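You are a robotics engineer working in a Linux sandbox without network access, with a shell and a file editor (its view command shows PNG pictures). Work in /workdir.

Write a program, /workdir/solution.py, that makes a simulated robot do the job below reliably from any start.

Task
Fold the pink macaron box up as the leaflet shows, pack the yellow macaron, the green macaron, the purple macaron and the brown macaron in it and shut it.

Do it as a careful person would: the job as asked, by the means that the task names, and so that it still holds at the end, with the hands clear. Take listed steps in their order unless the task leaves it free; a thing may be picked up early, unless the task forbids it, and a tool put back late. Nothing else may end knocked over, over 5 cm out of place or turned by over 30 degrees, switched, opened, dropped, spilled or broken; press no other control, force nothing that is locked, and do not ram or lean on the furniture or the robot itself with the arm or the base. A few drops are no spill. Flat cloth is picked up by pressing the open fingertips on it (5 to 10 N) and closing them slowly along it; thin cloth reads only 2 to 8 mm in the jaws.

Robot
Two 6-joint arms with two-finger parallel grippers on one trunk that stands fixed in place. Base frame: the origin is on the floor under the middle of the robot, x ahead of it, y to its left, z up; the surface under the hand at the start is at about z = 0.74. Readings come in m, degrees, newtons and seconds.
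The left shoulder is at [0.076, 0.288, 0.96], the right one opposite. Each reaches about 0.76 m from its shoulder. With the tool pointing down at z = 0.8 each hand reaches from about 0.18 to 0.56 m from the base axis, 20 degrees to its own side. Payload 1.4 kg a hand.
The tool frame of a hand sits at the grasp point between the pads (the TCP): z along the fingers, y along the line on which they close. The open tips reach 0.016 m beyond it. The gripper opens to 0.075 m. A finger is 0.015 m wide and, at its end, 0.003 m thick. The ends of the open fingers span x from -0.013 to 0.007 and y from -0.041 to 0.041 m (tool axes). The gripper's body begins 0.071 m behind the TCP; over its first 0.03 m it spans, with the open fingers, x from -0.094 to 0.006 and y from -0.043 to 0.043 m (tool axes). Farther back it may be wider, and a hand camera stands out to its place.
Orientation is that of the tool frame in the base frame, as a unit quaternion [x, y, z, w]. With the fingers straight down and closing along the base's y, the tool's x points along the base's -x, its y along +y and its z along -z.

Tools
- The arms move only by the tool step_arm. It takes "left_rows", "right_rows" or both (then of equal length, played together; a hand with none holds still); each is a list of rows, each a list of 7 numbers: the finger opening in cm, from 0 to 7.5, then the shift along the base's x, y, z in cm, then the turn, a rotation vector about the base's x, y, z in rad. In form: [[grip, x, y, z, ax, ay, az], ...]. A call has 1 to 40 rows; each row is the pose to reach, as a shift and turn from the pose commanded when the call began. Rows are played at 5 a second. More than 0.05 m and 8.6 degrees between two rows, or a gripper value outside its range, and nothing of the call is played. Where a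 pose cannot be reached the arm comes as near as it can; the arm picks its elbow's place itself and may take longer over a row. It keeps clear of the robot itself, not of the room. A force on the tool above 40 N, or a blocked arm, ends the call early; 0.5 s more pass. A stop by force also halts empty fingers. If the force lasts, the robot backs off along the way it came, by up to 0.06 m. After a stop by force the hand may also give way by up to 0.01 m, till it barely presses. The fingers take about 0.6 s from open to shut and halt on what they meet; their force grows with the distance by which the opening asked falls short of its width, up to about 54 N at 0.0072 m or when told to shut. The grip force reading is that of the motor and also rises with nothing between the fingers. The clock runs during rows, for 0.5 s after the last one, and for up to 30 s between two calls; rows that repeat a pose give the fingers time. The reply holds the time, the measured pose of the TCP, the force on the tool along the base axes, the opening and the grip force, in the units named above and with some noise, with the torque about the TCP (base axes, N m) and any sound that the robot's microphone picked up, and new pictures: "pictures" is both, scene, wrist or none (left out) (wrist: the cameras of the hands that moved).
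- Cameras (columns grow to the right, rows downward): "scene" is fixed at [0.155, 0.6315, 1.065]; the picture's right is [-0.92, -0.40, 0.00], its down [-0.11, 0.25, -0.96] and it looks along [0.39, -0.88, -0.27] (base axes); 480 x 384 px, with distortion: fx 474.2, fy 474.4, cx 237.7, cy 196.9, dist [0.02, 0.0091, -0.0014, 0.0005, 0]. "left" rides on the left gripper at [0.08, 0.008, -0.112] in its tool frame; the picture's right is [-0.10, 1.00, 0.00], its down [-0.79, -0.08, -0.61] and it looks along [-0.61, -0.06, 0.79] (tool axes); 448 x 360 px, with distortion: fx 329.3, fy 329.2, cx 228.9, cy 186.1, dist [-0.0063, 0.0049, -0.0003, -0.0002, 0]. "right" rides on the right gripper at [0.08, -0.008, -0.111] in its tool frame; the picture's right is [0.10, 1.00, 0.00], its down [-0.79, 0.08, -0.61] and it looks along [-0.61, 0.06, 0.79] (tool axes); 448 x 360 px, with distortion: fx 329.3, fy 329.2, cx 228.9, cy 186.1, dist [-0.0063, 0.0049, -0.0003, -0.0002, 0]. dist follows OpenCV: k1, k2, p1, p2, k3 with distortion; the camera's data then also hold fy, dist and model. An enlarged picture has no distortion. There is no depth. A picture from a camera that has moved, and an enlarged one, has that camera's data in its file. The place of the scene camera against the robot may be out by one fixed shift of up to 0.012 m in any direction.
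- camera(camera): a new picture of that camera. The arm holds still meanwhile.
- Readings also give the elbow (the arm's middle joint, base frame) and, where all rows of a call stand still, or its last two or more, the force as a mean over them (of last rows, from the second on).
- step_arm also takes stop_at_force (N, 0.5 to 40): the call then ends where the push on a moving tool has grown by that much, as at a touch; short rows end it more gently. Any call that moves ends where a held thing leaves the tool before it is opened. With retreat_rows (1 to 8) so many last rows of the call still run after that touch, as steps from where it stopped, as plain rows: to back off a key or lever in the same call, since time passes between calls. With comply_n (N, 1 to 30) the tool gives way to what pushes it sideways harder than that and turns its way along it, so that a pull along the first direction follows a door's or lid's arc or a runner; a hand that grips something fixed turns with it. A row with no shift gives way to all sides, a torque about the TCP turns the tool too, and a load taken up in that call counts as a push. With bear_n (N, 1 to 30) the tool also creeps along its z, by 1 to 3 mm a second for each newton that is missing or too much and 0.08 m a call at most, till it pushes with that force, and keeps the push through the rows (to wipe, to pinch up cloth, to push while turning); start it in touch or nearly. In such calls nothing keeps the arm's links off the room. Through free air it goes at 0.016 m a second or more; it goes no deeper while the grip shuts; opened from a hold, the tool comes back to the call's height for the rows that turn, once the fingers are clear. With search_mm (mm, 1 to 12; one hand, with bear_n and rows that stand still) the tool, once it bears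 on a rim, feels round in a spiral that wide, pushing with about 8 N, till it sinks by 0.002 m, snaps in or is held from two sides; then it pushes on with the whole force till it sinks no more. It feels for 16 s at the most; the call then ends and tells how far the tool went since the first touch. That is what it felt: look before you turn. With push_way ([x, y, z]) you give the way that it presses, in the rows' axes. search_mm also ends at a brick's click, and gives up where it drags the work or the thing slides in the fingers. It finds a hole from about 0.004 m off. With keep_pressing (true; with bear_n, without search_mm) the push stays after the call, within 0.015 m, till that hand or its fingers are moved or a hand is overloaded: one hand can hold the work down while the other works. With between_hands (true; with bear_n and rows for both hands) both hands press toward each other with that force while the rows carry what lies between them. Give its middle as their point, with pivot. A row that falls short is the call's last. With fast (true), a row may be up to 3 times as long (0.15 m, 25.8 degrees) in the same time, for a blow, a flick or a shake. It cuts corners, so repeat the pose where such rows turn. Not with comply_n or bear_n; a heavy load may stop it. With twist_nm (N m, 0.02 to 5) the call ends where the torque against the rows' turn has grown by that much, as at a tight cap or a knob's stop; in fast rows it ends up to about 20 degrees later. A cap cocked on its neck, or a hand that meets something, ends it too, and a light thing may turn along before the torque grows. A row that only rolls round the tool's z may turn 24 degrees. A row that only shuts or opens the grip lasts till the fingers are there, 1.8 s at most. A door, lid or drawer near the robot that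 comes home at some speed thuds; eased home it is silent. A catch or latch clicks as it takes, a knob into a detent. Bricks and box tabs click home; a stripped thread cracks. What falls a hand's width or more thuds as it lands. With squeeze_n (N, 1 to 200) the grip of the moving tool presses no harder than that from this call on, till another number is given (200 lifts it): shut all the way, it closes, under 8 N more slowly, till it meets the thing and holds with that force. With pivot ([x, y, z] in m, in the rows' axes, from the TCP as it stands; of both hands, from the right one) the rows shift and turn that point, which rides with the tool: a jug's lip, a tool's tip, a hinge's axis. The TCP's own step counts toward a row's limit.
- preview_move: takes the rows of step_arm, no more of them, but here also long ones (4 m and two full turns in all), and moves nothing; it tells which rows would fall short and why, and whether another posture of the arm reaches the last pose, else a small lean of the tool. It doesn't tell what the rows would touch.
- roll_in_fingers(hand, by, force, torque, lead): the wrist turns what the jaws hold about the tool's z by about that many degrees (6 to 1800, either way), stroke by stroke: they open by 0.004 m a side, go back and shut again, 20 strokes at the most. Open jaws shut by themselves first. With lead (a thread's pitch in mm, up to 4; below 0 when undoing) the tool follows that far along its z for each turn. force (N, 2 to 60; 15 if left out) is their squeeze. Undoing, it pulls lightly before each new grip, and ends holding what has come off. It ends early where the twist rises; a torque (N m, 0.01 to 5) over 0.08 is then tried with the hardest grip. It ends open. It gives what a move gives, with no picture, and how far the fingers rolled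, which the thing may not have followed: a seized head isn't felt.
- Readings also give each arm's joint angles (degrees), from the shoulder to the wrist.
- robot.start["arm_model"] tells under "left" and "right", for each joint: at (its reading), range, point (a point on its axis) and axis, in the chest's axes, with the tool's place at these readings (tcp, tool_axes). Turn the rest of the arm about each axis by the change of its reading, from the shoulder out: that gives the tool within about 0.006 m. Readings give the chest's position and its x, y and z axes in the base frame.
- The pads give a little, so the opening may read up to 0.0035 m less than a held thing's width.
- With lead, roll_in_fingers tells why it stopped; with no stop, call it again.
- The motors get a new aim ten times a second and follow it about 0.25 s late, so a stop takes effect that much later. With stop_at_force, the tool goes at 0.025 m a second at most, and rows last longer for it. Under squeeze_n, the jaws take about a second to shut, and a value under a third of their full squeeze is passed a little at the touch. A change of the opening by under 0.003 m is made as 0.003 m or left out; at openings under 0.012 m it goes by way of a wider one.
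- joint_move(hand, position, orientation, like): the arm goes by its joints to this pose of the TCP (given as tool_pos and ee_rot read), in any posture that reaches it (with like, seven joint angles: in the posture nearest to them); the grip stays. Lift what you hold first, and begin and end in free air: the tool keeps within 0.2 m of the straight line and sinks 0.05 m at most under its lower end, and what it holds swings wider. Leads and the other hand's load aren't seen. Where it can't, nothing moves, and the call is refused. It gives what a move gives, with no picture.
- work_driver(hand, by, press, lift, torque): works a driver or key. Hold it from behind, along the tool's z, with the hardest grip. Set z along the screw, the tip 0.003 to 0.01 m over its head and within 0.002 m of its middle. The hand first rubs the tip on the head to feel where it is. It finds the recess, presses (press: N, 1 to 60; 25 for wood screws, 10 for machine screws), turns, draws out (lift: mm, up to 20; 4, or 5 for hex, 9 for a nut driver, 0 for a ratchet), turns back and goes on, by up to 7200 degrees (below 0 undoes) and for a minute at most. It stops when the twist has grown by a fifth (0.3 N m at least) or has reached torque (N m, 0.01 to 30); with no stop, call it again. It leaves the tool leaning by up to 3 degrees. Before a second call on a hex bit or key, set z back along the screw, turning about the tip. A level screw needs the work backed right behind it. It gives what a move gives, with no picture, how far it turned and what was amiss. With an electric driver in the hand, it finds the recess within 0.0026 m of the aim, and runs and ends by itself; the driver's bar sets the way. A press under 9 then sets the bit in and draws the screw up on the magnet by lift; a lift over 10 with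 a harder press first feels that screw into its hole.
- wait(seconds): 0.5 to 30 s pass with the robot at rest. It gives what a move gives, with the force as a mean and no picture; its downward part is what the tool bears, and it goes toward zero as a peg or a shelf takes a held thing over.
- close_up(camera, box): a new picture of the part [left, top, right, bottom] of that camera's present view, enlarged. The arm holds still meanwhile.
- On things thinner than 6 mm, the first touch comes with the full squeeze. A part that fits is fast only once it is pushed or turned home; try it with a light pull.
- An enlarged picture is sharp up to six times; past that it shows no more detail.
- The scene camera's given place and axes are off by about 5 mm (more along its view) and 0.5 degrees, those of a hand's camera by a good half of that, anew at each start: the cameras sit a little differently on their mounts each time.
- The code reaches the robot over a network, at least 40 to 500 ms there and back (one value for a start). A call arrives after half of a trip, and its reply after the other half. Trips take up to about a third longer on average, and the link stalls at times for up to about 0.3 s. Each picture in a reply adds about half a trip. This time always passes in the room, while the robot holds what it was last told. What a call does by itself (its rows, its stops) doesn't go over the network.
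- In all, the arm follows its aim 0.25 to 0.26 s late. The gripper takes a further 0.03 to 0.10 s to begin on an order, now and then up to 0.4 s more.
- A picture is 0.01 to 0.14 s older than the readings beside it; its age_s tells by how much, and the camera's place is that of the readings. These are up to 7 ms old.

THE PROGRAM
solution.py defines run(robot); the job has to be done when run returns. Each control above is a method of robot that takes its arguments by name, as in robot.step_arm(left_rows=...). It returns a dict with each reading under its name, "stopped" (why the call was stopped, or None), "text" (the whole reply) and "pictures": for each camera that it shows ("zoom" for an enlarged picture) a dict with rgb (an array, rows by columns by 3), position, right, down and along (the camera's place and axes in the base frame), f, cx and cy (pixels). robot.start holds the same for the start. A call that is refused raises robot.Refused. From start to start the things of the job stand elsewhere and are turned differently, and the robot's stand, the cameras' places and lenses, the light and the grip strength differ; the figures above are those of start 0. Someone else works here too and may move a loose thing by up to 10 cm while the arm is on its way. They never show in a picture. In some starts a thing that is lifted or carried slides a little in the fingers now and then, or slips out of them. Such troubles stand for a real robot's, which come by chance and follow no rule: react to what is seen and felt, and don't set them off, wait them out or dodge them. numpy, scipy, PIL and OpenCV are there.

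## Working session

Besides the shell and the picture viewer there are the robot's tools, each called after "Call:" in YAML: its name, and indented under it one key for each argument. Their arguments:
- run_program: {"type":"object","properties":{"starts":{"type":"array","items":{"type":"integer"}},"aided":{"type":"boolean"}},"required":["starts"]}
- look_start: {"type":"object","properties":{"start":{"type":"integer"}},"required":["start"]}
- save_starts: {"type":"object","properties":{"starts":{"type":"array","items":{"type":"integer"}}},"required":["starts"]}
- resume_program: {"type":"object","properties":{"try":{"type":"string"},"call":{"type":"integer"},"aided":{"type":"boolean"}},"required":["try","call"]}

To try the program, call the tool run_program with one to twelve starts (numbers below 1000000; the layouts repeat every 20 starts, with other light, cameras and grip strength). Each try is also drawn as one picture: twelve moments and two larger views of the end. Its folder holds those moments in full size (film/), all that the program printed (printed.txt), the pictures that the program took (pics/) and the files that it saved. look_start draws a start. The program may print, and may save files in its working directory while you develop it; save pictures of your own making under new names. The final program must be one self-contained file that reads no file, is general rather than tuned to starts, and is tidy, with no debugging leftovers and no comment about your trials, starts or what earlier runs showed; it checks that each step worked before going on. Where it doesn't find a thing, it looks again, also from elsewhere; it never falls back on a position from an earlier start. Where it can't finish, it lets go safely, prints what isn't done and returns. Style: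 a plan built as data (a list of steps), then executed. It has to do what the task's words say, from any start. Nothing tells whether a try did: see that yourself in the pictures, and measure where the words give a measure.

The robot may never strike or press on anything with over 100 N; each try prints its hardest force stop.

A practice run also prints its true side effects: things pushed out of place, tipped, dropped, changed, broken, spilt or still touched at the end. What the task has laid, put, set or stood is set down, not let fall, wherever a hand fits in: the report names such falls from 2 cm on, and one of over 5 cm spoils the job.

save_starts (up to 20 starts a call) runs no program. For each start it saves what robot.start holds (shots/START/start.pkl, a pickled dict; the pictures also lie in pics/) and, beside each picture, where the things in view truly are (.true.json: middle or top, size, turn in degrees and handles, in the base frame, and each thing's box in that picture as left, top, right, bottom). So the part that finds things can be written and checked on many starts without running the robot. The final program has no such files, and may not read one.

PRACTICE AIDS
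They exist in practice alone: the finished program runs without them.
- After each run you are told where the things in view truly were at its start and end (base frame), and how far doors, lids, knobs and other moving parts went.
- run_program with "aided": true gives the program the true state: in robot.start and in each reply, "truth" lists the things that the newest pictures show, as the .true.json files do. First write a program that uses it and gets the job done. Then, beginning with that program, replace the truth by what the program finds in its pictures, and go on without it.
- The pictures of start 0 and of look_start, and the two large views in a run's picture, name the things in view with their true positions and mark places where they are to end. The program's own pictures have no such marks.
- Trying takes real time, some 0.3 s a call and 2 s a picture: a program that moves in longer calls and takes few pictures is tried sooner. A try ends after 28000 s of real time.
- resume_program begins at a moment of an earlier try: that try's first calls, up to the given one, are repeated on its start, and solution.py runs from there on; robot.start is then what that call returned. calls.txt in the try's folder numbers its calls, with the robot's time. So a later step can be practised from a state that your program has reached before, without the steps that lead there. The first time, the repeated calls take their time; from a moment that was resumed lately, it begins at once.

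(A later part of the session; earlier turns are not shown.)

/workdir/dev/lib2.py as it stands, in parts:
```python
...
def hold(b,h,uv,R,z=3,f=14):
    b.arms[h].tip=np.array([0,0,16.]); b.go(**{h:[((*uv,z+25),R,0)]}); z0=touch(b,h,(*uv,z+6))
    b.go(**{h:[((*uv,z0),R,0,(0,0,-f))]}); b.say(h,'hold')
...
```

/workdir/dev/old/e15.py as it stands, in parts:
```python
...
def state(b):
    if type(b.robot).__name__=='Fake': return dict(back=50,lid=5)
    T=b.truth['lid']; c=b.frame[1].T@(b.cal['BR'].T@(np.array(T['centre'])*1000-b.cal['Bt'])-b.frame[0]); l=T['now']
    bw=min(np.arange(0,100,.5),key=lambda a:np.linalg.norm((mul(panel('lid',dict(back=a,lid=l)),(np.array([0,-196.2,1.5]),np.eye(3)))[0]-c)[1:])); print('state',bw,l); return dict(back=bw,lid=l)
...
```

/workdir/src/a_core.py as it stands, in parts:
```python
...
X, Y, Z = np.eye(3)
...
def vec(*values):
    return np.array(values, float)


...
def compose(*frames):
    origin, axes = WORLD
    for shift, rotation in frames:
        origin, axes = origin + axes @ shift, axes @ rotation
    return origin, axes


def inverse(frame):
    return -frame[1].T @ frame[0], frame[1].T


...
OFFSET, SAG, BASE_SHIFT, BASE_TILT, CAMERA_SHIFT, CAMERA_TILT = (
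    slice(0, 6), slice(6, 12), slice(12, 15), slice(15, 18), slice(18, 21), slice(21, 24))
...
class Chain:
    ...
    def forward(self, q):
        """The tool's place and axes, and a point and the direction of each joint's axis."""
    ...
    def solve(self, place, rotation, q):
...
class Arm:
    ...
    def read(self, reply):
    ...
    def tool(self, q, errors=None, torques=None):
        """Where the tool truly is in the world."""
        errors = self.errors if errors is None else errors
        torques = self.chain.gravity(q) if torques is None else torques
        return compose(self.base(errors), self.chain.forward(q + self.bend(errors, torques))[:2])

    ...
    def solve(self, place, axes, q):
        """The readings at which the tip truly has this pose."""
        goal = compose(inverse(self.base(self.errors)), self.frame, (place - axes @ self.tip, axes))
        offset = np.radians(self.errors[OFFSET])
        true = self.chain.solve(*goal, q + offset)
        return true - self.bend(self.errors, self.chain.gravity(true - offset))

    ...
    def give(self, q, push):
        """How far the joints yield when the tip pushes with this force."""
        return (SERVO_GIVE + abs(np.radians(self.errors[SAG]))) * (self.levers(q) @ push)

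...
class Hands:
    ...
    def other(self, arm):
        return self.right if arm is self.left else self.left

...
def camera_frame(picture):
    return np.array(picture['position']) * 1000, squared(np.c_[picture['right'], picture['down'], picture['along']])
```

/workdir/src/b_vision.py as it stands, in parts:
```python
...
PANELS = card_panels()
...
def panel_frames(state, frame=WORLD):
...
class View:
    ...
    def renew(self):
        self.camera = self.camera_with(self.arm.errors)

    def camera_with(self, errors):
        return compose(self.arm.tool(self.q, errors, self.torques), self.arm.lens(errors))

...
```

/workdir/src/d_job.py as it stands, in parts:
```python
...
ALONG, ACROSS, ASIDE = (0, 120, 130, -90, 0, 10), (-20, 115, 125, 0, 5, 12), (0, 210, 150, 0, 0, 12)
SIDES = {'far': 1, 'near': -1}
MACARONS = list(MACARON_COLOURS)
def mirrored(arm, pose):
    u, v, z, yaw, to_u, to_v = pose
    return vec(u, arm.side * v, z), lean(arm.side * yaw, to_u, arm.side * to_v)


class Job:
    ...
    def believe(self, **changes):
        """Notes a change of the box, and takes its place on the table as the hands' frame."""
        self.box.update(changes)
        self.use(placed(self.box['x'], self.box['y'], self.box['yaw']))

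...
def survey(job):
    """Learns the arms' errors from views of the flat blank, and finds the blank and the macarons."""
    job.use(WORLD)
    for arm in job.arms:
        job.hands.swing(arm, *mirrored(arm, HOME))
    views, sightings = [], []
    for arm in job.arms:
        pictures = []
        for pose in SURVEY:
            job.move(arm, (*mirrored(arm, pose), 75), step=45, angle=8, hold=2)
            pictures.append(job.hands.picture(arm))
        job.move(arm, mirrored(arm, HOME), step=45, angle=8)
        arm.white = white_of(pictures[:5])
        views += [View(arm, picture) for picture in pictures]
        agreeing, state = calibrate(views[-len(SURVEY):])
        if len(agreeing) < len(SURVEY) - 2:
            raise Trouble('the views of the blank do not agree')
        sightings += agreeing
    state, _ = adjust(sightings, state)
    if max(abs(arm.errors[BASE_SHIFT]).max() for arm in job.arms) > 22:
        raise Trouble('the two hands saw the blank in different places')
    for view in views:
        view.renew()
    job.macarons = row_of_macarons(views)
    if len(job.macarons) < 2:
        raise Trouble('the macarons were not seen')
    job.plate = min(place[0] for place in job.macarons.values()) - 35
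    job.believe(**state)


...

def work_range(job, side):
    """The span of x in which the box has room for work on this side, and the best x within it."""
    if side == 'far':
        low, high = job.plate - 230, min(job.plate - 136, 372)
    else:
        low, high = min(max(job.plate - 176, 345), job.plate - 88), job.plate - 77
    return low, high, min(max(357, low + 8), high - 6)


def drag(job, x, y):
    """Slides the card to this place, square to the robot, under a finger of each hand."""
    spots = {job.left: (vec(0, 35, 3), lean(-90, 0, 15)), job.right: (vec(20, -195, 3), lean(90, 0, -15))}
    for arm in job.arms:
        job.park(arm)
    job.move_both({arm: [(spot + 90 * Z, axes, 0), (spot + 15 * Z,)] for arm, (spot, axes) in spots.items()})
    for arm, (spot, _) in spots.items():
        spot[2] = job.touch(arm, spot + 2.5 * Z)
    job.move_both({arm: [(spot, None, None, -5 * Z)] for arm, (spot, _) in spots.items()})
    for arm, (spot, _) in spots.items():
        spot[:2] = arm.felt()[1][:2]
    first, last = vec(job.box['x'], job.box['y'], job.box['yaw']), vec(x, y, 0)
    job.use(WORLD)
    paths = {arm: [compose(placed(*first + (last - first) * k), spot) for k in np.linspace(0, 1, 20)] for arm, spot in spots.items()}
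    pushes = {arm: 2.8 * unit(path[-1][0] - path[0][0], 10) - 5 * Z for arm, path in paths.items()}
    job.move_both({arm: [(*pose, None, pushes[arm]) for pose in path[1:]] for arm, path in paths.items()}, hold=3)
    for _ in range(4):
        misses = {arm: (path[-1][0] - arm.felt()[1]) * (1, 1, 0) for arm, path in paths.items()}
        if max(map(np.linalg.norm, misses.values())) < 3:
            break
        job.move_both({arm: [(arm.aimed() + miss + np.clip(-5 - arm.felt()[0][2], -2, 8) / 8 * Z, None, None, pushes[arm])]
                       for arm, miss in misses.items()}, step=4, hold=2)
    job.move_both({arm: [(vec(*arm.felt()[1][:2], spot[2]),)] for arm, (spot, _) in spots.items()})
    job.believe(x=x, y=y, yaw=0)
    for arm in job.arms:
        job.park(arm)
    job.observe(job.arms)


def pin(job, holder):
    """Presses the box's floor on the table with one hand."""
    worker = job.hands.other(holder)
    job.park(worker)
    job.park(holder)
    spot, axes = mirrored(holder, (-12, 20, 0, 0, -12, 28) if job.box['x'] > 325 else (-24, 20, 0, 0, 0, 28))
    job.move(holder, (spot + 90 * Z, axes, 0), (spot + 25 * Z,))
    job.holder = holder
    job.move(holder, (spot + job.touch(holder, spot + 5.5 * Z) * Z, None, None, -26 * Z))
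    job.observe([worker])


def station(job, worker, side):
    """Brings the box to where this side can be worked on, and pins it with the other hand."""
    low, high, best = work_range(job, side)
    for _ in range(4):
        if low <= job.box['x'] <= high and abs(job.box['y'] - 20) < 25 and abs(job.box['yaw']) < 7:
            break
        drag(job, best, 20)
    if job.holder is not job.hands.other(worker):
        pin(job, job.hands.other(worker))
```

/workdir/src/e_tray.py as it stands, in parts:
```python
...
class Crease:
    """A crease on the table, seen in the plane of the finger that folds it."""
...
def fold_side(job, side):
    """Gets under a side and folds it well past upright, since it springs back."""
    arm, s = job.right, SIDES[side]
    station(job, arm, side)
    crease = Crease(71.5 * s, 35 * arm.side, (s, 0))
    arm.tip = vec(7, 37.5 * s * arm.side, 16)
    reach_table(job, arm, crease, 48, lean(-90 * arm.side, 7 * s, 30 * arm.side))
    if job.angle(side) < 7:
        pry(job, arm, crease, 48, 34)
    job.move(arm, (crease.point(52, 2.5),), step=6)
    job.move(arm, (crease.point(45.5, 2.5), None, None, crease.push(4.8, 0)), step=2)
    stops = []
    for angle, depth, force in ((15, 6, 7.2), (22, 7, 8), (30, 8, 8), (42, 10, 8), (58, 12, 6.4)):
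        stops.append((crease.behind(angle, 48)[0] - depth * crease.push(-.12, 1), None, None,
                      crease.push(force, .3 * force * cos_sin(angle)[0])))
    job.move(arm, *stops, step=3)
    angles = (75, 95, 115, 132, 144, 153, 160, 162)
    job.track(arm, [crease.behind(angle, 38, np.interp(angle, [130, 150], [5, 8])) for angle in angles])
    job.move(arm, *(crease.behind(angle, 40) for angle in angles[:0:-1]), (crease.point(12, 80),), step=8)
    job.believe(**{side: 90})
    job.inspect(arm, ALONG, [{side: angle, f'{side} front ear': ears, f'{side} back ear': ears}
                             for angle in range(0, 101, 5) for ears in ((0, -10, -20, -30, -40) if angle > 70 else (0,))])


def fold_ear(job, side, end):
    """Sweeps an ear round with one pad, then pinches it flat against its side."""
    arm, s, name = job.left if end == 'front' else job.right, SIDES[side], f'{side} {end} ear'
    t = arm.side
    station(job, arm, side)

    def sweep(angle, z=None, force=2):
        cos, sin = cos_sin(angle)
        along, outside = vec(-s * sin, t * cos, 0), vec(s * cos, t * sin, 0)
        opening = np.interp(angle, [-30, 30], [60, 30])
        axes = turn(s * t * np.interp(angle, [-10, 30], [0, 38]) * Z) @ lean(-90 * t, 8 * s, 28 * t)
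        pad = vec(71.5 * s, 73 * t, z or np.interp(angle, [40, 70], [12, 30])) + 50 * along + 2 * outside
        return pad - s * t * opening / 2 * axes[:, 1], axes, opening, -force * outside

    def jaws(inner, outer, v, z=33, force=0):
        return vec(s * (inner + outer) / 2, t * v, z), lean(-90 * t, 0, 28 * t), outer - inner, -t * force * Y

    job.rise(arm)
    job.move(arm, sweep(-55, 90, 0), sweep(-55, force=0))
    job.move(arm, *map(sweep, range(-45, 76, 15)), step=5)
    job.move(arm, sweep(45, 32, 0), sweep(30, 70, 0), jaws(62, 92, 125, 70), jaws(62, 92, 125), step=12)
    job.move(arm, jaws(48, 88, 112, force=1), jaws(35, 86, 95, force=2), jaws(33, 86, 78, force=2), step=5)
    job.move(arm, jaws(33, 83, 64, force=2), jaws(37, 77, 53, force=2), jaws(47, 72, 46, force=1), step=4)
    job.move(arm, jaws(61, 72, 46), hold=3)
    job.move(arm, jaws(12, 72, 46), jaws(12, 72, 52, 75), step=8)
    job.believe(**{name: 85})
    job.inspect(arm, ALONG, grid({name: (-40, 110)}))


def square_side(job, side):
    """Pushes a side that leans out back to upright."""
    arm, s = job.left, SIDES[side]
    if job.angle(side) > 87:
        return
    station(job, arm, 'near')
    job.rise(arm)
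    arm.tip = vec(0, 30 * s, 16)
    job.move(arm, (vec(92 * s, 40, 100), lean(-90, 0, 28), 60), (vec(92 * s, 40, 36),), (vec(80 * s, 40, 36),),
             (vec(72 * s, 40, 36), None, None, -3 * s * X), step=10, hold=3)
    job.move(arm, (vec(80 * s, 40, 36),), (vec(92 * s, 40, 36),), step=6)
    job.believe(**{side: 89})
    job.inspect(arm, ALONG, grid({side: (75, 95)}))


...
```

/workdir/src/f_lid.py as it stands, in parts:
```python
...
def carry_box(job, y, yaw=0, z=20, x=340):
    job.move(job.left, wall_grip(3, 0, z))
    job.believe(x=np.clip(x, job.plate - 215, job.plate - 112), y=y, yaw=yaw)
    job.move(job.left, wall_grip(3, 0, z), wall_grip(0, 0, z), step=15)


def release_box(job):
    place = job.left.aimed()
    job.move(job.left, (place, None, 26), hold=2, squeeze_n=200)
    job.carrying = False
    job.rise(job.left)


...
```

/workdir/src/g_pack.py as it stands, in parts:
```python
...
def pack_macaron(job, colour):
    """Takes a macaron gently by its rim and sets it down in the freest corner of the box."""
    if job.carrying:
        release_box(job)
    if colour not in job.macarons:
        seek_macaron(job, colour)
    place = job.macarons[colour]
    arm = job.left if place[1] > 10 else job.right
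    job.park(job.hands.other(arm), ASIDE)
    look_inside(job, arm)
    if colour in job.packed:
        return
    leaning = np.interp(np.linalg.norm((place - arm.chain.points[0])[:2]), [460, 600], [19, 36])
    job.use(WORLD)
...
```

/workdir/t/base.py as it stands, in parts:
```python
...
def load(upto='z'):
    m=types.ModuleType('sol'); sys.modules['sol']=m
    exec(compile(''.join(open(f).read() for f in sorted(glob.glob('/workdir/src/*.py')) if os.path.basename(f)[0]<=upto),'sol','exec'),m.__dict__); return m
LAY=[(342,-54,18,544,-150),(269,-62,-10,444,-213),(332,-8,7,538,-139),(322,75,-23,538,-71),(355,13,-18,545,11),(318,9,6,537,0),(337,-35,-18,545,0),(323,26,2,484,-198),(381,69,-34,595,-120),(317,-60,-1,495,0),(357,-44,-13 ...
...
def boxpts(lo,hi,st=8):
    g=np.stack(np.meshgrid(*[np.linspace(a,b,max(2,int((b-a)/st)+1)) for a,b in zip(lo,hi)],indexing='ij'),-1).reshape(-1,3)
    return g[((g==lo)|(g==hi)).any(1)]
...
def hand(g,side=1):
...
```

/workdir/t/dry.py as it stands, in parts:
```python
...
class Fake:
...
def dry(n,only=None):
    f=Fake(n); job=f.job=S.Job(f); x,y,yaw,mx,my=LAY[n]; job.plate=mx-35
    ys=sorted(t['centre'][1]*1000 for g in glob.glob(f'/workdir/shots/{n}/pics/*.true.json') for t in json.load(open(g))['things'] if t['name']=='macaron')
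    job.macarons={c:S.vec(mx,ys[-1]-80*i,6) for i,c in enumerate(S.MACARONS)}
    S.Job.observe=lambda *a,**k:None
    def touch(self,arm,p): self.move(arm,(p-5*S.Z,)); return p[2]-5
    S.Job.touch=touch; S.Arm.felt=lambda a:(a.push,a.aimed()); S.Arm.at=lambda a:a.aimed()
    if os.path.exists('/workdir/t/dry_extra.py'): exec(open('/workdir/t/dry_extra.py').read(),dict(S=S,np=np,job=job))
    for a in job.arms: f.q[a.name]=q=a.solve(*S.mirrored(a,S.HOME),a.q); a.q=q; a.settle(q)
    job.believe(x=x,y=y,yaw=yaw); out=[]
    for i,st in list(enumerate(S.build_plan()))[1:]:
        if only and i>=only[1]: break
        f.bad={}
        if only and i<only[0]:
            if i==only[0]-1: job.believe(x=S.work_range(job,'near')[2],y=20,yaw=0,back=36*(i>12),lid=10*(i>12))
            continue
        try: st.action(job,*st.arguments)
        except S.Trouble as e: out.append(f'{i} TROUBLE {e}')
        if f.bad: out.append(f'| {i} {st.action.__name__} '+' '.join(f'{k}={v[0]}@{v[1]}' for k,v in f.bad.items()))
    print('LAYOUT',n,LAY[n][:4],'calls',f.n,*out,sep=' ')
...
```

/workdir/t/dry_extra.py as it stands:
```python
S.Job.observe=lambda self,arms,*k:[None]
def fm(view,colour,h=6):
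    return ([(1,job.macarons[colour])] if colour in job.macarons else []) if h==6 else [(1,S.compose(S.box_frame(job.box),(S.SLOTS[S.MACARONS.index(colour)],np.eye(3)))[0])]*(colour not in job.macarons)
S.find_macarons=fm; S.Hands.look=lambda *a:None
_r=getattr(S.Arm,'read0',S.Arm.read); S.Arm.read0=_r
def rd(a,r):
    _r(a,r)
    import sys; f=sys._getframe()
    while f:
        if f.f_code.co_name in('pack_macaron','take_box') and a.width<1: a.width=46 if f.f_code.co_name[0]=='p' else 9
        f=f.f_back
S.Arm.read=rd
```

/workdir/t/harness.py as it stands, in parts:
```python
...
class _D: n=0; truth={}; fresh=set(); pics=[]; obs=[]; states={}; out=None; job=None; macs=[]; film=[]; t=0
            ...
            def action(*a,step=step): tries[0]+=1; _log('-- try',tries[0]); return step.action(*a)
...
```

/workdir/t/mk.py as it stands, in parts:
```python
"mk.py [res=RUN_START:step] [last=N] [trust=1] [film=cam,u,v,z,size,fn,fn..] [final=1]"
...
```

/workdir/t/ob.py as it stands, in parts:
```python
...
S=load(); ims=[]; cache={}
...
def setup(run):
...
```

```bash
cd /workdir/t; cat > /tmp/a.py <<'E'
from ob import *
D,job=setup('067_start25'); a=job.left
st=pickle.load(open('/workdir/runs/067_start25/states.pkl','rb'))[1]
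for x,y,yaw in ((335.2,14.3,6.4),(343,16,5)):
  job.believe(x=x,y=y,yaw=yaw); a.tip=S.FINGERTIP
  for f in (0,19,22,26):
    spot,axes=S.mirrored(a,(-12,20,3,0,-12,28)); q=a.solve(spot,axes,a.aim); q=q+a.give(q,-f*S.Z)
    t,R,P,A=a.chain.forward(q); X,nf=hand(0,1); W=X@R.T+t; d=np.hypot(np.maximum(W[:,0]-146,0),np.maximum(W[:,2]-844,0))
    print(f,np.degrees(q),t,'plat',d.min().round(),W[d.argmin()],'cam',t+R@[80,8,-112])
print(P)
E
python3 /tmp/a.py 2>&1 || (cp /tmp/a.py a_.py; python3 a_.py; rm a_.py); grep -rn "robot's body" ../runs/*/printed.txt ../runs/*/log.txt 2>/dev/null | cut -c1-220 | head -20
```

```text
Traceback (most recent call last):
  File "/tmp/a.py", line 1, in <module>
    from ob import *
ModuleNotFoundError: No module named 'ob'
0 [ 35.   28.7 134.6  -8.5  75.   46.2] [299.4  42.2 756.6] plat 36.0 [181.7 102.3 844.5] cam [199.3  86.1 840.6]
19 [ 35.   30.  135.6  -3.7  79.2  44.3] [281.5  69.8 736.3] plat 23.0 [168.6 117.7 837.2] cam [185.9 102.1 830.3]
22 [ 35.   30.2 135.7  -3.   79.9  44. ] [278.5  74.3 733.5] plat 20.0 [166.5 120.2 836.3] cam [183.7 104.8 828.9]
26 [ 35.   30.5 136.   -2.   80.7  43.6] [274.4  80.4 730. ] plat 18.0 [163.7 123.7 835.2] cam [180.7 108.4 827.2]
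0 [ 33.6  29.7 132.5  -6.8  73.7  43.7] [307.8  44.1 756.7] plat 46.0 [191.6 107.3 844.4] cam [208.8  90.6 840.6]
19 [ 33.6  31.  133.5  -2.3  78.1  41.8] [290.3  70.9 736.4] plat 33.0 [178.7 122.1 837. ] cam [195.6 106.  830.3]
22 [ 33.6  31.3 133.6  -1.6  78.8  41.5] [287.4  75.4 733.6] plat 31.0 [176.7 124.5 836.1] cam [193.5 108.6 828.9]
26 [ 33.6  31.5 133.9  -0.6  79.7  41.1] [283.5  81.3 730. ] plat 28.0 [173.9 127.8 835. ] cam [190.6 112.1 827.2]
[[  60.   299.7  919.1]
 [  76.6  288.6  960. ]
 [ 191.7  212.2 1185. ]
 [ 291.5  145.9  963. ]
 [ 339.4  114.   902. ]
 [ 311.8  124.8  858.1]]
../runs/004_start2/printed.txt:49:19 right hand would fall short: row 1 (row 1: the arm would meet the robot's body; short by 0.048 m and 10.0 degrees; another posture of the arm reaches the last pose) ['stopped', 'text'
../runs/012_start2/printed.txt:2:left hand would fall short: row 2, 3, 4, 5, 6, 7, 8, 9, 10, 11, 12, 13, 14, 15, 16, 17, 18, 19, 20, 21, 22, 23, 24, 25, 26, 27, 28, 29, 30, 31, 32, 33, 34, 35, 36, 37, 38, 39, 40 (row 2: 
../runs/012_start2/printed.txt:4:left hand would fall short: row 13, 14, 15, 16, 17, 18, 19, 20, 21, 22, 23, 24, 25, 26, 27, 28, 29, 30, 31, 32, 33, 34, 35, 36, 37, 38, 39, 40 (row 13: the arm would meet the robot's body
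../runs/012_start2/printed.txt:5:left hand would fall short: row 10, 11, 12, 13, 14, 15, 16, 17, 18, 19, 20, 21, 22, 23, 24, 25, 26, 27, 28, 29, 30, 31, 32, 33, 34, 35, 36, 37, 38, 39, 40 (row 10: the arm would meet the 
../runs/012_start2/printed.txt:6:left hand would fall short: row 11, 12, 13, 14, 15, 16, 17, 18, 19, 20, 21, 22, 23, 24, 25, 26, 27, 28, 29, 30, 31, 32, 33, 34, 35, 36, 37, 38, 39, 40 (row 11: the arm would meet the robo
../runs/021_start2/printed.txt:22:   ! 53 left hand out of reach, approached as far as the arm can: row 8 (row 8: the arm would meet the robot's body; short by 0.02 m and 0.0 degrees)
../runs/067_start25/log.txt:36:54    ! left hand out of reach, approached as far as the arm can: row 6 (row 6: the arm would meet the robot's body; short by 0.008 m and 2.0 degrees)
```

```bash
cd /workdir/t; cat > hold.py <<'E'
import sys; sys.argv=sys.argv[:1]
exec(open('/workdir/t/dry.py').read())
REC={'left':[], 'right':[]}; LK={'left':[], 'right':[]}
def check(s,miss):
    j=s.job
    if j.holder is None: return
    a=j.hands.other(j.holder); q=s.q[a.name]; X,nf=hand(s.g[a.name],a.side); inv=S.inverse(a.frame)
    t,R=S.compose(inv,a.tool(a.aim if 0 else q)); W=X@R.T+t; REC[j.holder.name].append(W[(abs(W[:,1])<260)])
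    t,R,P,A=s.ch[a.name].forward(q); l=[P[2],P[3],t+R@[-42.5,0,-167],t+R@[-42.5,0,-131]]; LK[j.holder.name].append(np.vstack([x+(y-x)*np.linspace(0,1,12)[:,None] for x,y in zip(l,l[1:])])); s.__class__.last=j
Fake.check=check
LAY[5]=(357,20,0,560,0); dry(5,(1,12)); job=Fake.last; job.believe(x=357,y=20,yaw=0)
def thin(P): return np.unique(np.round(np.vstack(P)/3),axis=0)*3
def card(states,names):
    out=[]
    for st in states:
        fr=S.panel_frames(st)
        for n in names:
            c=S.PANELS[n].corners; out.append(boxpts(c.min(0)-[0,0,1.5],c.max(0)+[0,0,1.5],4)@fr[n][1].T+fr[n][0])
    return np.vstack(out)
ears=[f'{s} {e} ear' for s in('far','near') for e in('front','back')]
CARD={'left':np.vstack([card([dict(far=a,near=a) for a in range(80,166,5)],['far','near']),card([{'far':90,'near':90,**{e:a for e in ears}} for a in range(70,171,10)],ears[1::2])]),
 'right':np.vstack([card([dict(far=92,near=92)],['far','near']),card([{'far':90,'near':90,**{e:a for e in ears}} for a in range(70,171,10)],ears[::2]),card([{'far':90,'near':90,**{e:90 for e in ears}}],ears[1::2]),card([dict(front=90,ridge=90,inner=a) for a in range(0,91,10)],['inner'])])}
T={h:(cKDTree(thin(REC[h])),cKDTree(np.vstack(LK[h])),cKDTree(CARD[h])) for h in REC}
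def ev(h,pose):
    a=getattr(job,h); a.tip=S.FINGERTIP; spot,axes=S.mirrored(a,pose); X,nf=hand(0,a.side); W=(X-S.FINGERTIP)@axes.T+spot
    q=a.solve(spot,axes,a.solve(*S.mirrored(a,(0,100,100,0,0,0)),a.aim)); r=[T[h][0].query(W)[0].min(),T[h][2].query(W)[0].min()]; pl=999; lk=999
    for f in (S.vec(0,0,0),S.vec(7,0,-29),S.vec(-7,0,-29))[:2 if h=='left' else 3]:
        qq=q+a.give(q,f*(1,1,1) if h=='left' else f*(0,1,1)); t,R,P,A=a.chain.forward(qq); V=X@R.T+t
        V=V[V[:,2]<866]; pl=min(pl,(V[:,0]-146-np.sqrt(22**2-np.maximum(V[:,2]-844,0)**2)).min())
        l=[P[2],P[3],t+R@[-42.5,0,-167],t+R@[-42.5,0,-131]]; lk=min(lk,T[h][1].query(np.vstack([x+(y-x)*np.linspace(0,1,12)[:,None] for x,y in zip(l,l[1:])]))[0].min())
    return np.array(r+[lk,357-pl,W[nf:,2].min()])
if __name__=='__main__':
  for h in T:
    print(h,'hands card links minx low'); print('old',ev(h,(-12,20,3,0,-12,28))); res=[]
    for p in S.product((-18,-12,-6,0,8),(15,22,30,38),(3,),(0,-20,-35,-50,-70,-90),(-8,0),(24,30,36,42)):
        res.append((p,ev(h,p)))
    pickle.dump(res,open(f'/tmp/hold_{h}.pkl','wb'))
    for lim in (260,275,290,305,320):
        ok=[(min(r[0]-8,(r[1]-2)*1.5,r[2]-142,r[4]-20),p,r) for p,r in res if r[3]<lim]; ok.sort(key=lambda x:-x[0])
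        for o in ok[:3]: print(lim,'%.0f'%o[0],o[1],o[2])
E
time python3 hold.py
```

```text
LAYOUT 5 (357, 20, 0, 560) calls 143
left hands card links minx low
old [ 11.3   3.1 160.6 302.   56.8]
260 3 (-12, 38, 3, -35, 0, 42) [ 15.1   3.7 189.4 259.8  39.6]
260 1 (-12, 38, 3, -50, 0, 42) [  8.6   3.3 182.1 244.3  30.1]
260 0 (-6, 38, 3, -50, -8, 42) [  8.4   6.  183.1 257.4  23.7]
275 7 (-6, 38, 3, -35, -8, 42) [ 18.    7.  189.9 270.4  30.6]
275 3 (-12, 38, 3, -35, 0, 42) [ 15.1   3.7 189.4 259.8  39.6]
275 3 (-6, 30, 3, -35, -8, 42) [ 10.6   7.  182.  271.   30.6]
290 7 (-6, 38, 3, -35, -8, 42) [ 18.    7.  189.9 270.4  30.6]
290 3 (-12, 38, 3, -35, 0, 42) [ 15.1   3.7 189.4 259.8  39.6]
290 3 (-6, 30, 3, -35, -8, 42) [ 10.6   7.  182.  271.   30.6]
305 7 (-6, 38, 3, -35, -8, 42) [ 18.    7.  189.9 270.4  30.6]
305 3 (-12, 38, 3, -35, 0, 42) [ 15.1   3.7 189.4 259.8  39.6]
305 3 (-6, 30, 3, -35, -8, 42) [ 10.6   7.  182.  271.   30.6]
320 7 (-6, 38, 3, -35, -8, 42) [ 18.    7.  189.9 270.4  30.6]
320 3 (-12, 38, 3, -35, 0, 42) [ 15.1   3.7 189.4 259.8  39.6]
320 3 (-6, 30, 3, -35, -8, 42) [ 10.6   7.  182.  271.   30.6]
right hands card links minx low
old [ 12.1   2.7 132.9 316.7  56.8]
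260 1 (-6, 38, 3, -50, 0, 42) [  9.8   2.4 150.  252.7  30.1]
260 -0 (0, 30, 3, -35, 0, 42) [ 11.1   2.  147.9 259.5  39.6]
260 -0 (0, 38, 3, -50, 0, 42) [ 10.5   1.9 149.3 246.7  30.1]
275 1 (-6, 38, 3, -50, 0, 42) [  9.8   2.4 150.  252.7  30.1]
275 0 (-6, 30, 3, -20, 0, 36) [ 21.3   2.3 142.1 273.   48.4]
275 0 (-6, 30, 3, -20, 0, 42) [ 30.6   2.1 156.5 274.1  39.2]
290 1 (-6, 38, 3, -50, 0, 42) [  9.8   2.4 150.  252.7  30.1]
290 0 (-6, 30, 3, -20, 0, 36) [ 21.3   2.3 142.1 273.   48.4]
290 0 (-6, 30, 3, -20, 0, 42) [ 30.6   2.1 156.5 274.1  39.2]
305 1 (-6, 38, 3, -50, 0, 42) [  9.8   2.4 150.  252.7  30.1]
305 0 (-6, 30, 3, -20, 0, 36) [ 21.3   2.3 142.1 273.   48.4]
305 0 (-6, 30, 3, -20, 0, 42) [ 30.6   2.1 156.5 274.1  39.2]
320 1 (-6, 38, 3, -50, 0, 42) [  9.8   2.4 150.  252.7  30.1]
320 0 (-6, 30, 3, -20, 0, 36) [ 21.3   2.3 142.1 273.   48.4]
320 0 (-6, 30, 3, -20, 0, 42) [ 30.6   2.1 156.5 274.1  39.2]
real	0m28.459s
user	0m28.155s
sys	0m0.136s
```

```bash
cd /workdir/t; cat > hold2.py <<'E'
__name__='x'; exec(open('/workdir/t/hold.py').read())
def near(h,pose):
    a=getattr(job,h); spot,axes=S.mirrored(a,pose); X,nf=hand(0,a.side); W=(X-S.FINGERTIP)@axes.T+spot; d=T[h][2].query(W)[0]
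    print(h,pose,ev(h,pose),'n<4:',(d<4).sum(),W[d<5][:4].round().tolist())
for h in T:
  for p in [(-12,20,3,0,-12,28),(-8,26,3,-25,-6,32),(-6,22,3,-25,-8,32),(-8,34,3,-30,-6,38),(-6,38,3,-35,-8,42),(-6,15,3,-20,-10,34),(0,15,3,-25,-10,36),(-12,38,3,-35,0,42)]: near(h,p)
E
python3 hold2.py
```

```text
LAYOUT 5 (357, 20, 0, 560) calls 143
left (-12, 20, 3, 0, -12, 28) [ 11.3   3.1 160.6 302.   56.8] n<4: 7 [[-21.0, 32.0, 10.0], [-22.0, 26.0, 13.0], [-22.0, 20.0, 16.0], [-22.0, 26.0, 13.0]]
left (-8, 26, 3, -25, -6, 32) [  1.5   3.5 158.8 275.7  55.6] n<4: 2 [[32.0, 34.0, 35.0], [40.0, 36.0, 42.0]]
left (-6, 22, 3, -25, -8, 32) [  0.5   4.  155.  277.8  55.7] n<4: 1 [[26.0, 28.0, 28.0], [33.0, 30.0, 36.0], [40.0, 33.0, 43.0]]
left (-8, 34, 3, -30, -6, 38) [  8.2   5.2 178.7 271.6  44.8] n<4: 0 []
left (-6, 38, 3, -35, -8, 42) [ 18.    7.  189.9 270.4  30.6] n<4: 0 []
left (-6, 15, 3, -20, -10, 34) [  1.7   3.3 156.5 286.5  51.7] n<4: 2 [[26.0, 25.0, 27.0], [33.0, 28.0, 35.0], [40.0, 31.0, 42.0]]
left (0, 15, 3, -25, -10, 36) [  0.4   1.5 158.3 278.   46.4] n<4: 4 [[24.0, 20.0, 21.0], [31.0, 23.0, 29.0], [38.0, 26.0, 37.0], [29.0, 29.0, 33.0]]
left (-12, 38, 3, -35, 0, 42) [ 15.1   3.7 189.4 259.8  39.6] n<4: 1 [[-22.0, 46.0, 14.0], [-23.0, 49.0, 20.0], [37.0, 46.0, 41.0]]
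right (-12, 20, 3, 0, -12, 28) [ 12.1   2.7 132.9 316.7  56.8] n<4: 2 [[-22.0, -70.0, 51.0], [-31.0, -70.0, 49.0]]
right (-8, 26, 3, -25, -6, 32) [  4.3   2.2 127.9 289.6  55.6] n<4: 2 [[-12.0, -70.0, 38.0], [-12.0, -75.0, 43.0]]
right (-6, 22, 3, -25, -8, 32) [  1.2   2.3 124.8 293.4  55.7] n<4: 2 [[-11.0, -71.0, 43.0], [-11.0, -76.0, 48.0]]
right (-8, 34, 3, -30, -6, 38) [ 11.7   0.8 147.7 287.6  44.8] n<4: 11 [[-10.0, -71.0, 25.0], [-10.0, -76.0, 29.0], [21.0, -68.0, 48.0], [13.0, -72.0, 44.0]]
right (-6, 38, 3, -35, -8, 42) [ 20.4   0.9 159.6 288.5  30.6] n<4: 11 [[-17.0, -67.0, 29.0], [-17.0, -67.0, 29.0], [21.0, -68.0, 45.0], [14.0, -71.0, 40.0]]
right (-6, 15, 3, -20, -10, 34) [  2.9   2.4 126.9 302.   51.7] n<4: 2 [[-15.0, -71.0, 45.0], [-16.0, -75.0, 50.0]]
right (0, 15, 3, -25, -10, 36) [  2.2   6.1 127.7 293.9  46.4] n<4: 0 []
right (-12, 38, 3, -35, 0, 42) [ 18.6   0.9 156.7 271.2  39.6] n<4: 15 [[-11.0, -71.0, 19.0], [-18.0, -68.0, 30.0], [-10.0, -76.0, 23.0], [-18.0, -68.0, 30.0]]
```

```bash
cd /workdir/t; cat > hold2.py <<'E'
__name__='x'; exec(open('/workdir/t/hold.py').read())
for h,G in (('left',S.product((-14,-10,-6),(20,),(3,),(0,-8,-15,-22,-30),(-10,-6,-3,0),(28,33,38,43))),('right',S.product((-24,-18,-12),(14,20),(3,),(0,-10,-20),(-6,-3,0,4),(28,33,38)))):
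    res=[(p,ev(h,p)) for p in G]
    for lim in (265,275,285,295):
        ok=[(min(r[0]-9,(r[1]-2.5)*2.5,r[2]-135,r[4]-20),p,r) for p,r in res if r[3]<lim]; ok.sort(key=lambda x:-x[0])
        for o in ok[:4]: print(h,lim,'%.1f'%o[0],o[1],o[2])
E
python3 hold2.py
```

```text
LAYOUT 5 (357, 20, 0, 560) calls 143
left 265 -5.1 (-6, 20, 3, -22, 0, 43) [  9.7   0.5 182.5 262.8  37.9]
left 265 -5.1 (-6, 20, 3, -30, -3, 43) [  5.    0.5 177.2 263.5  37.9]
left 265 -5.9 (-10, 20, 3, -30, 0, 43) [  3.1   1.2 177.2 261.8  39.2]
left 265 -6.1 (-6, 20, 3, -30, 0, 43) [  2.9   1.3 177.5 257.8  39.2]
left 275 -1.7 (-6, 20, 3, -22, -6, 43) [ 12.    1.8 181.9 274.6  38.5]
left 275 -3.0 (-14, 20, 3, -22, 0, 43) [  9.5   1.3 181.7 270.8  37.9]
left 275 -3.0 (-10, 20, 3, -22, -3, 43) [ 11.    1.3 181.8 272.8  38.3]
left 275 -3.3 (-6, 20, 3, -22, -3, 43) [ 10.8   1.2 182.  268.8  38.3]
left 285 -0.5 (-10, 20, 3, -30, -10, 43) [  8.5   3.4 177.8 284.6  28.9]
left 285 -0.6 (-6, 20, 3, -30, -10, 43) [  8.4   6.3 177.6 280.6  28.9]
left 285 -1.1 (-10, 20, 3, -22, -6, 43) [ 12.1   2.1 181.8 278.6  38.5]
left 285 -1.6 (-14, 20, 3, -22, -6, 43) [ 12.    1.9 181.8 282.6  38.5]
left 295 3.7 (-10, 20, 3, -22, -10, 43) [ 13.6   4.  182.4 289.1  34.6]
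left 295 1.8 (-10, 20, 3, -15, -10, 38) [ 10.8   3.4 174.6 292.3  44.8]
left 295 0.6 (-6, 20, 3, -22, -10, 43) [ 13.6   2.7 182.2 285.1  34.6]
left 295 -0.5 (-10, 20, 3, -30, -10, 43) [  8.5   3.4 177.8 284.6  28.9]
right 275 -0.5 (-18, 20, 3, -20, 4, 38) [ 15.2   2.3 137.  274.5  44.7]
right 275 -2.6 (-12, 20, 3, 0, 4, 33) [ 19.5   1.4 138.3 271.8  46.2]
right 275 -3.8 (-18, 14, 3, -20, 4, 38) [  9.6   1.8 131.2 274.8  44.7]
right 275 -4.1 (-12, 14, 3, -20, 4, 38) [ 12.    1.  130.9 268.8  44.7]
right 285 0.1 (-12, 14, 3, -10, 0, 38) [ 18.8   2.5 138.  283.2  44.8]
right 285 -0.5 (-18, 20, 3, -20, 4, 38) [ 15.2   2.3 137.  274.5  44.7]
right 285 -1.8 (-24, 20, 3, -20, 4, 38) [ 13.3   1.8 137.5 280.5  44.7]
right 285 -2.2 (-12, 14, 3, 0, 0, 33) [ 13.7   2.3 132.8 283.1  52.5]
right 295 0.1 (-12, 14, 3, -10, 0, 38) [ 18.8   2.5 138.  283.2  44.8]
right 295 -0.5 (-18, 20, 3, -20, 4, 38) [ 15.2   2.3 137.  274.5  44.7]
right 295 -0.6 (-12, 20, 3, -20, -3, 38) [ 11.9   2.2 138.6 288.5  45.8]
right 295 -1.0 (-24, 20, 3, -20, 0, 38) [ 10.3   2.1 139.1 291.8  45.4]
```

```bash
cd /workdir/src; python3 - <<'E'
s=open('d_job.py').read()
s=s.replace("""    spot, axes = mirrored(holder, (-12, 20, 0, 0, -12, 28) if job.box['x'] > 325 else (-24, 20, 0, 0, 0, 28))
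""","""    spot, axes = mirrored(holder, PINNING[holder.name])
""")
s=s.replace("SIDES = {'far'","PINNING = dict(left=(-8, 24, 0, -24, -8, 41), right=(-18, 20, 0, 0, -4, 29))\nSIDES = {'far'")
s=s.replace("""    for view in views:
        view.renew()
    job.macarons""","""    drift = np.mean([view.camera_with(view.arm.errors)[0] - camera_frame(view.picture)[0] for view in views], 0) * (1, 1, 0)
    state.update(x=state['x'] - drift[0], y=state['y'] - drift[1])
    for arm in job.arms:
        arm.errors[BASE_SHIFT] -= drift
    for view in views:
        view.renew()
    job.macarons""")
open('d_job.py','w').write(s)
s=open('e_tray.py').read()
s=s.replace("Crease(71.5 * s, 35 * arm.side, (s, 0))","Crease(71.5 * s, 32 * arm.side, (s, 0))")
open('e_tray.py','w').write(s)
E
cd ../t; cat > xlim.py <<'E'
import sys; sys.argv=sys.argv[:1]
exec(open('/workdir/t/dry.py').read())
R_={}
def check(s,miss):
    f=sys._getframe(); nm=None
    while f:
        if f.f_code.co_name=='dry': st=f.f_locals['st']; nm=(f.f_locals['i'],st.action.__name__,st.arguments)
        f=f.f_back
    j=s.job
    for a in j.arms:
        X,nf=hand(s.g[a.name],a.side); t,R=s.ch[a.name].forward(s.q[a.name])[:2]; V=X@R.T+t; V=V[V[:,2]<866]
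        lo=j.box['x']-(V[:,0]-146-np.sqrt(22**2-np.maximum(V[:,2]-844,0)**2)).min(initial=999)
        t,R=a.tool(a.aim); t,R=a.tool(s.q[a.name]); W=X@R.T+t; hi=max((W[W[:,2]<9,0]).max(initial=0),(W[W[:,2]<33,0]).max(initial=0)-12,(W[:,0]-75-.3*W[:,2])[W[:,2]<230].max(initial=0))-j.box['x']
        r=R_.setdefault(nm,{}).setdefault(a.name[0],[0,0]); r[0]=max(r[0],round(lo)); r[1]=max(r[1],round(hi))
Fake.check=check
LAY[5]=(357,20,0,560,0); S.square_side.__code__; dry(5)
for k,v in R_.items(): print(k,v)
E
python3 xlim.py
```

```text
LAYOUT 5 (357, 20, 0, 560) calls 357
(1, 'fold_side', ('far',)) {'l': [298, 44], 'r': [233, 134]}
(2, 'fold_side', ('near',)) {'l': [312, 38], 'r': [332, 39]}
(3, 'fold_ear', ('near', 'back')) {'l': [298, 38], 'r': [317, 0]}
(4, 'fold_ear', ('far', 'back')) {'l': [298, 38], 'r': [239, 116]}
(5, 'fold_ear', ('far', 'front')) {'l': [296, 117], 'r': [299, 47]}
(6, 'fold_ear', ('near', 'front')) {'l': [317, 0], 'r': [299, 47]}
(7, 'raise_front', ()) {'l': [276, 35], 'r': [301, 49]}
(8, 'crease_ridge', ()) {'l': [264, 55], 'r': [301, 45]}
(11, 'roll_front', ()) {'l': [263, 82], 'r': [301, 45]}
(12, 'seat_front', ()) {'l': [210, 0], 'r': [299, 46]}
(13, 'raise_back', ()) {'l': [262, 23], 'r': [304, 52]}
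(14, 'bend_wing', ('far',)) {'l': [176, 14], 'r': [113, 69]}
(15, 'bend_wing', ('near',)) {'l': [174, 27], 'r': [0, 0]}
(16, 'bend_flap', ()) {'l': [176, 34], 'r': [283, 3]}
(17, 'press_wing', ('far',)) {'l': [313, 31], 'r': [233, 90]}
(18, 'press_wing', ('near',)) {'l': [313, 31], 'r': [298, 38]}
(19, 'unpin_lid', ()) {'l': [313, 31], 'r': [0, 0]}
(20, 'raise_back', ()) {'l': [262, 23], 'r': [304, 52]}
(21, 'pack_macaron', ('yellow',)) {'l': [275, 222], 'r': [0, 0]}
(22, 'pack_macaron', ('green',)) {'l': [283, 221], 'r': [0, 0]}
(23, 'pack_macaron', ('purple',)) {'l': [162, 0], 'r': [339, 221]}
(24, 'pack_macaron', ('brown',)) {'l': [0, 0], 'r': [331, 222]}
(25, 'shut_lid', ()) {'l': [264, 8], 'r': [304, 0]}
```

```bash
cd /workdir/src; python3 - <<'E'
s=open('d_job.py').read()
a=s.index("def work_range"); b=s.index("def drag")
s=s[:a]+s[b:]
a=s.index("def station")
s=s[:a]+'''def station(job, worker, work):
    """Brings the box to where there is room for this work, and pins it with the other hand."""
    low, gap = ROOM[work]
    high = min(job.plate - gap, 374)
    low = min(low, high - 9)
    for _ in range(4):
        if low <= job.box['x'] <= high and abs(job.box['y'] - 20) < 25 and abs(job.box['yaw']) < 7:
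            break
        drag(job, max(min(355, high - 7), (low + high) / 2 - 8 * (high - low > 30)), 20)
    if job.holder is not job.hands.other(worker):
        pin(job, job.hands.other(worker))
'''
s=s.replace("SIDES = {'far'","# For each kind of work: the least x of the box that keeps the hands off the robot, and its least distance from the plate.\nROOM = dict(far=(304, 135), near=(340, 77), ears=(322, 116), front=(308, 85))\nSIDES = {'far'")
open('d_job.py','w').write(s)
s=open('e_tray.py').read()
s=s.replace("""    t = arm.side
    station(job, arm, side)""","""    t = arm.side
    station(job, arm, 'ears')""")
s=s.replace("""        return
    station(job, arm, 'near')""","""        return
    station(job, arm, 'ears')""").replace("station(job, arm, 'near')","station(job, arm, 'front')")
open('e_tray.py','w').write(s)
s=open('g_pack.py').read()
s=s.replace("""    if job.carrying:
        release_box(job)
    if colour""","""    if job.carrying:
        carry_box(job, 20, x=max(340, job.plate - 160))
        release_box(job)
    if colour""")
open('g_pack.py','w').write(s)
E
cd ../t; sed -i "s/S.work_range(job,'near')\[2\]/min(355,job.plate-122)/" dry.py; python3 dry.py 5 15; python3 mk.py trust=1
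```

```text
LAYOUT 5 (318, 9, 6, 537) calls 380 | 2 fold_side lowl=2@pry:18 | 3 fold_ear lowl=4@rise:4 | 4 fold_ear lowl=4@rise:4 | 13 raise_back lowr=-1@raise_back:10 | 18 press_wing elbowr=3@press_wing:7 | 20 raise_back lowr=-1@raise_back:10
LAYOUT 15 (303, 136, 5, 481) calls 415 | 2 fold_side lowl=2@pry:18 | 6 fold_ear elbowl=1@fold_ear:18 | 13 raise_back lowr=-1@raise_back:10 | 18 press_wing elbowr=3@press_wing:7 | 20 raise_back lowr=-1@raise_back:10 | 21 pack_macaron leafl=3@steer:2 | 24 pack_macaron leafr=2@steer:2
```

Call:
run_program:
  starts: [25]
  aided: true

```text
start 25: the program ran to its end; ended at 489 s after 246 calls; force stops 1, the hardest at 48 N; side effects: mac box is still touched; mac box inner is still touched; picture: runs/068_start25/film.png
truly, at the start (base frame, m): pink macaron box middle [0.318, 0.009, 0.741], turned -174.0 degrees; macaron middle [0.544, 0.131, 0.757], turned 87.0 degrees; pink macaron box inside top [0.318, 0.007, 0.743], turned -174.0 degrees; macaron middle [0.539, 0.052, 0.757], turned 127.0 degrees; macaron middle [0.535, -0.028, 0.757], turned 167.0 degrees; macaron middle [0.53, -0.108, 0.757], turned -153.0 degrees; pink macaron box back wall middle [0.327, -0.092, 0.741], turned to -0.0 degrees (shut 90.0, open 0.0); pink macaron box right back ear middle [0.232, -0.1, 0.741], turned to 0.0 degrees (shut 90.0, open 0.0); pink macaron box lid middle [0.336, -0.187, 0.741], turned to 0.0 degrees (shut 90.0, open 0.0); pink macaron box wall top middle [0.305, 0.136, 0.741], turned to -0.0 degrees (shut 90.0, open 0.0); pink macaron box inner wall middle [0.303, 0.163, 0.741], turned to 0.0 degrees (shut 90.0, open 0.0); pink macaron box left back ear middle [0.422, -0.082, 0.741], turned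 to 0.0 degrees (shut 90.0, open 0.0); pink macaron box front wall middle [0.308, 0.109, 0.741], turned to -0.0 degrees (shut 90.0, open 0.0); pink macaron box right lid wing middle [0.252, -0.198, 0.741], turned to 0.0 degrees (shut 90.0, open 0.0); pink macaron box right side middle [0.222, -0.001, 0.741], turned to -0.0 degrees (shut 90.0, open 0.0); pink macaron box right front ear middle [0.213, 0.101, 0.741], turned to -0.0 degrees (shut 90.0, open 0.0)
truly, at the end (base frame, m): pink macaron box middle [0.349, 0.018, 0.741], turned -177.0 degrees; macaron middle [0.544, 0.131, 0.757], turned 87.0 degrees; pink macaron box inside top [0.349, 0.016, 0.743], turned -177.0 degrees; macaron middle [0.539, 0.052, 0.757], turned 127.0 degrees; macaron middle [0.535, -0.028, 0.757], turned 167.0 degrees; macaron middle [0.53, -0.108, 0.757], turned -153.0 degrees; pink macaron box inner wall middle [0.343, 0.135, 0.771], turned to 17.7 degrees (shut 90.0, open 0.0); pink macaron box wall top middle [0.343, 0.143, 0.745], turned to 91.1 degrees (shut 90.0, open 0.0); pink macaron box front wall middle [0.344, 0.119, 0.741], turned to -0.3 degrees (shut 90.0, open 0.0); pink macaron box right back ear middle [0.309, -0.057, 0.765], turned to 91.0 degrees (shut 90.0, open 0.0); pink macaron box right front ear middle [0.304, 0.09, 0.765], turned to 89.4 degrees (shut 90.0, open 0.0); pink macaron box right side middle [0.278, 0.015, 0.766], turned to 91.2 degrees (shut 90.0, open 0.0); pink macaron box left front ear middle [0.388, 0.095, 0.766], turned to 87.6 degrees (shut 90.0, open 0.0); pink macaron box back wall middle [0.354, -0.082, 0.742], turned to 0.2 degrees (shut 90.0, open 0.0); pink macaron box left back ear middle [0.398, -0.056, 0.766], turned to 82.6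 degrees (shut 90.0, open 0.0); pink macaron box left side middle [0.421, 0.022, 0.766], turned to 89.2 degrees (shut 90.0, open 0.0)
truly, parts that move: pink macaron box back wall turns from 90 (shut) to 0 (open) degrees: -0 at the start, -0 to 0.2 on the way, 0.2 at the end; pink macaron box right back ear turns from 90 (shut) to 0 (open) degrees: 0 at the start, -73.4 to 168.9 on the way, 91 at the end; pink macaron box lid turns from 90 (shut) to 0 (open) degrees: 0 at the start, -0.1 to 0 on the way, 0 at the end; pink macaron box wall top turns from 90 (shut) to 0 (open) degrees: -0 at the start, -0 to 91.1 on the way, 91.1 at the end; pink macaron box inner wall turns from 90 (shut) to 0 (open) degrees: 0 at the start, -3.1 to 17.8 on the way, 17.7 at the end; pink macaron box left back ear turns from 90 (shut) to 0 (open) degrees: 0 at the start, -76.1 to 167.6 on the way, 82.6 at the end; pink macaron box front wall turns from 90 (shut) to 0 (open) degrees: -0 at the start, -0.3 to 53.3 on the way, -0.3 at the end; pink macaron box right lid wing turns from 90 (shut) to 0 (open) degrees: 0 at the start, 0 to 0.1 on the way, 0.1 at the end
crease the top of the front wall: the move was stopped: stopped in row 18 (left hand): the force on the tool passed its limit at 48 N (the readings are from after the stop); the commanded pose is now the measured one
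FAILED 8 crease the top of the front wall
 | x=349 y=18 yaw=3 nbe=91 rid=32 inn=1 fbe=83 fro=23 nea=91 nfe=89 ffe=88 far=89
```

```bash
cd /workdir/runs/068_start25; grep "==\|OBS\|!\|try" log.txt | cut -c1-200 | grep -v "try 1"; tail -12 log.txt | cut -c1-170; grep -n crease_ridge ../066_start25/log.txt | cut -c1-170
```

```text
0 == 0 find the blank and the macarons t=0
44 == 1 fold the far side up t=63
54 OBS 0 158 0.86 x=325(318) y=8(7) yaw=6(5) 0s
84 OBS 1 157 0.82 x=324(316) y=5(5) yaw=5(4) ffe=-30(-37) fbe=-35(-37) 0s
84 == 2 fold the near side up t=150
110 OBS 2 411 0.90 x=353(344) y=16(16) yaw=1(0) fbe=-34(-37) 0s
122 OBS 3 170 0.85 x=353(344) y=14(13) yaw=1(0) 0s
156 OBS 4 239 0.88 x=357(349) y=14(14) yaw=4(3) nfe=-39(-38) nbe=-36(-38) 0s
156 == 3 fold the near back ear in t=277
167 OBS 5 224 0.81 x=358(349) y=13(14) yaw=4(3) nbe=87(91) 0s
167 == 4 fold the far back ear in t=306
178 OBS 6 210 0.78 x=358(349) y=12(14) yaw=4(3) fbe=88(88) 0s
178 == 5 fold the far front ear in t=334
191 OBS 7 205 0.98 x=356(349) y=18(17) yaw=4(3) 0s
202 OBS 8 205 0.96 x=356(349) y=18(17) yaw=4(3) ffe=90(88) fbe=89(83) 0s
202 == 6 fold the near front ear in t=386
213 OBS 9 208 0.94 x=356(349) y=20(18) yaw=4(3) nfe=91(90) 0s
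213 == 7 raise the front wall t=415
241 OBS 10 167 0.94 x=355(349) y=18(18) yaw=4(3) nea=87(91) nbe=96(91) fro=26(23) rid=29(32) 1s
241 == 8 crease the top of the front wall t=475
246    ! stopped in row 18 (left hand): the force on the tool passed its limit at 48 N (the readings are from after the stop); the commanded pose is now the measured one
239    rise l aim [  6.5 112.9 118.7] off [0.4 0.2 0.5] felt [0. 0. 0.] ff [0. 0. 0.] w75 T-0.7
240    park l aim [-20. 115. 125.] off [ 0.9  2.2 -0.1] felt [ 4. -2. -2.] ff [0. 0. 0.] w75 T-0.5
241 OBS 10 167 0.94 x=355(349) y=18(18) yaw=4(3) nea=87(91) nbe=96(91) fro=26(23) rid=29(32) 1s
241 == 8 crease the top of the front wall t=475
241 -- try 1
242    rise l aim [-19.1 116.3 128. ] off [0.8 1.8 0.9] felt [ 1. -1. -1.] ff [0. 0. 0.] w75 T-0.5
243    crease_ridge l aim [ -4.  137.5 105. ] off [ 0.3 -0.2 -0.2] felt [ 3. -1.  1.] ff [0. 0. 0.] w65 T-0.2
244    crease_ridge l aim [-4. 72. 52.] off [-8.6 21.3  4.9] felt [  2. -10.  -7.] ff [ 0. -4.  0.] w14 T0.7
245    crease_ridge l aim [-4.  76.5 52.1] off [-0.4 33.7  4.3] felt [-6. -7. -3.] ff [ 0. -3.  0.] w2 T1.2
246    ! stopped in row 18 (left hand): the force on the tool passed its limit at 48 N (the readings are from after the stop); the commanded pose is now the measured one
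246    crease_ridge l aim [ -5.4 116.   31.7] off [0. 0. 0.] felt [ -5.   7. -17.] ff [0. 0. 0.] w2 T6.7
246 END x=349 y=18 yaw=3 nbe=91 rid=32 inn=1 fbe=83 fro=23 nea=91 nfe=89 ffe=88 far=89
290:282    crease_ridge l aim [ -4.  137.5 105. ] off [-2.7  0.4  1. ] felt [ 1.8 -1.9 -0.2] ff [0. 0. 0.] w65 T-0.3
291:283    crease_ridge l aim [-4. 72. 52.] off [-6.8 24.3  6.1] felt [  1.2 -11.3  -9.9] ff [ 0. -4.  0.] w13 T1.4
292:284    crease_ridge l aim [-4.  76.5 52.1] off [ 1.4 25.1  4.6] felt [-5.2 -4.7 -4.1] ff [ 0. -3.  0.] w4 T1.8
293:285    crease_ridge l aim [ -4.  123.2   4.1] off [-4.1 -3.2 17.2] felt [ -3.7   9.6 -35.4] ff [  0.   0. -12.] w2 T11.7
294:286    crease_ridge l aim [ -4.  113.3  88.8] off [-0.3 -2.1 -0. ] felt [0.1 0.6 1.3] ff [0. 0. 0.] w25 T-0.8
```

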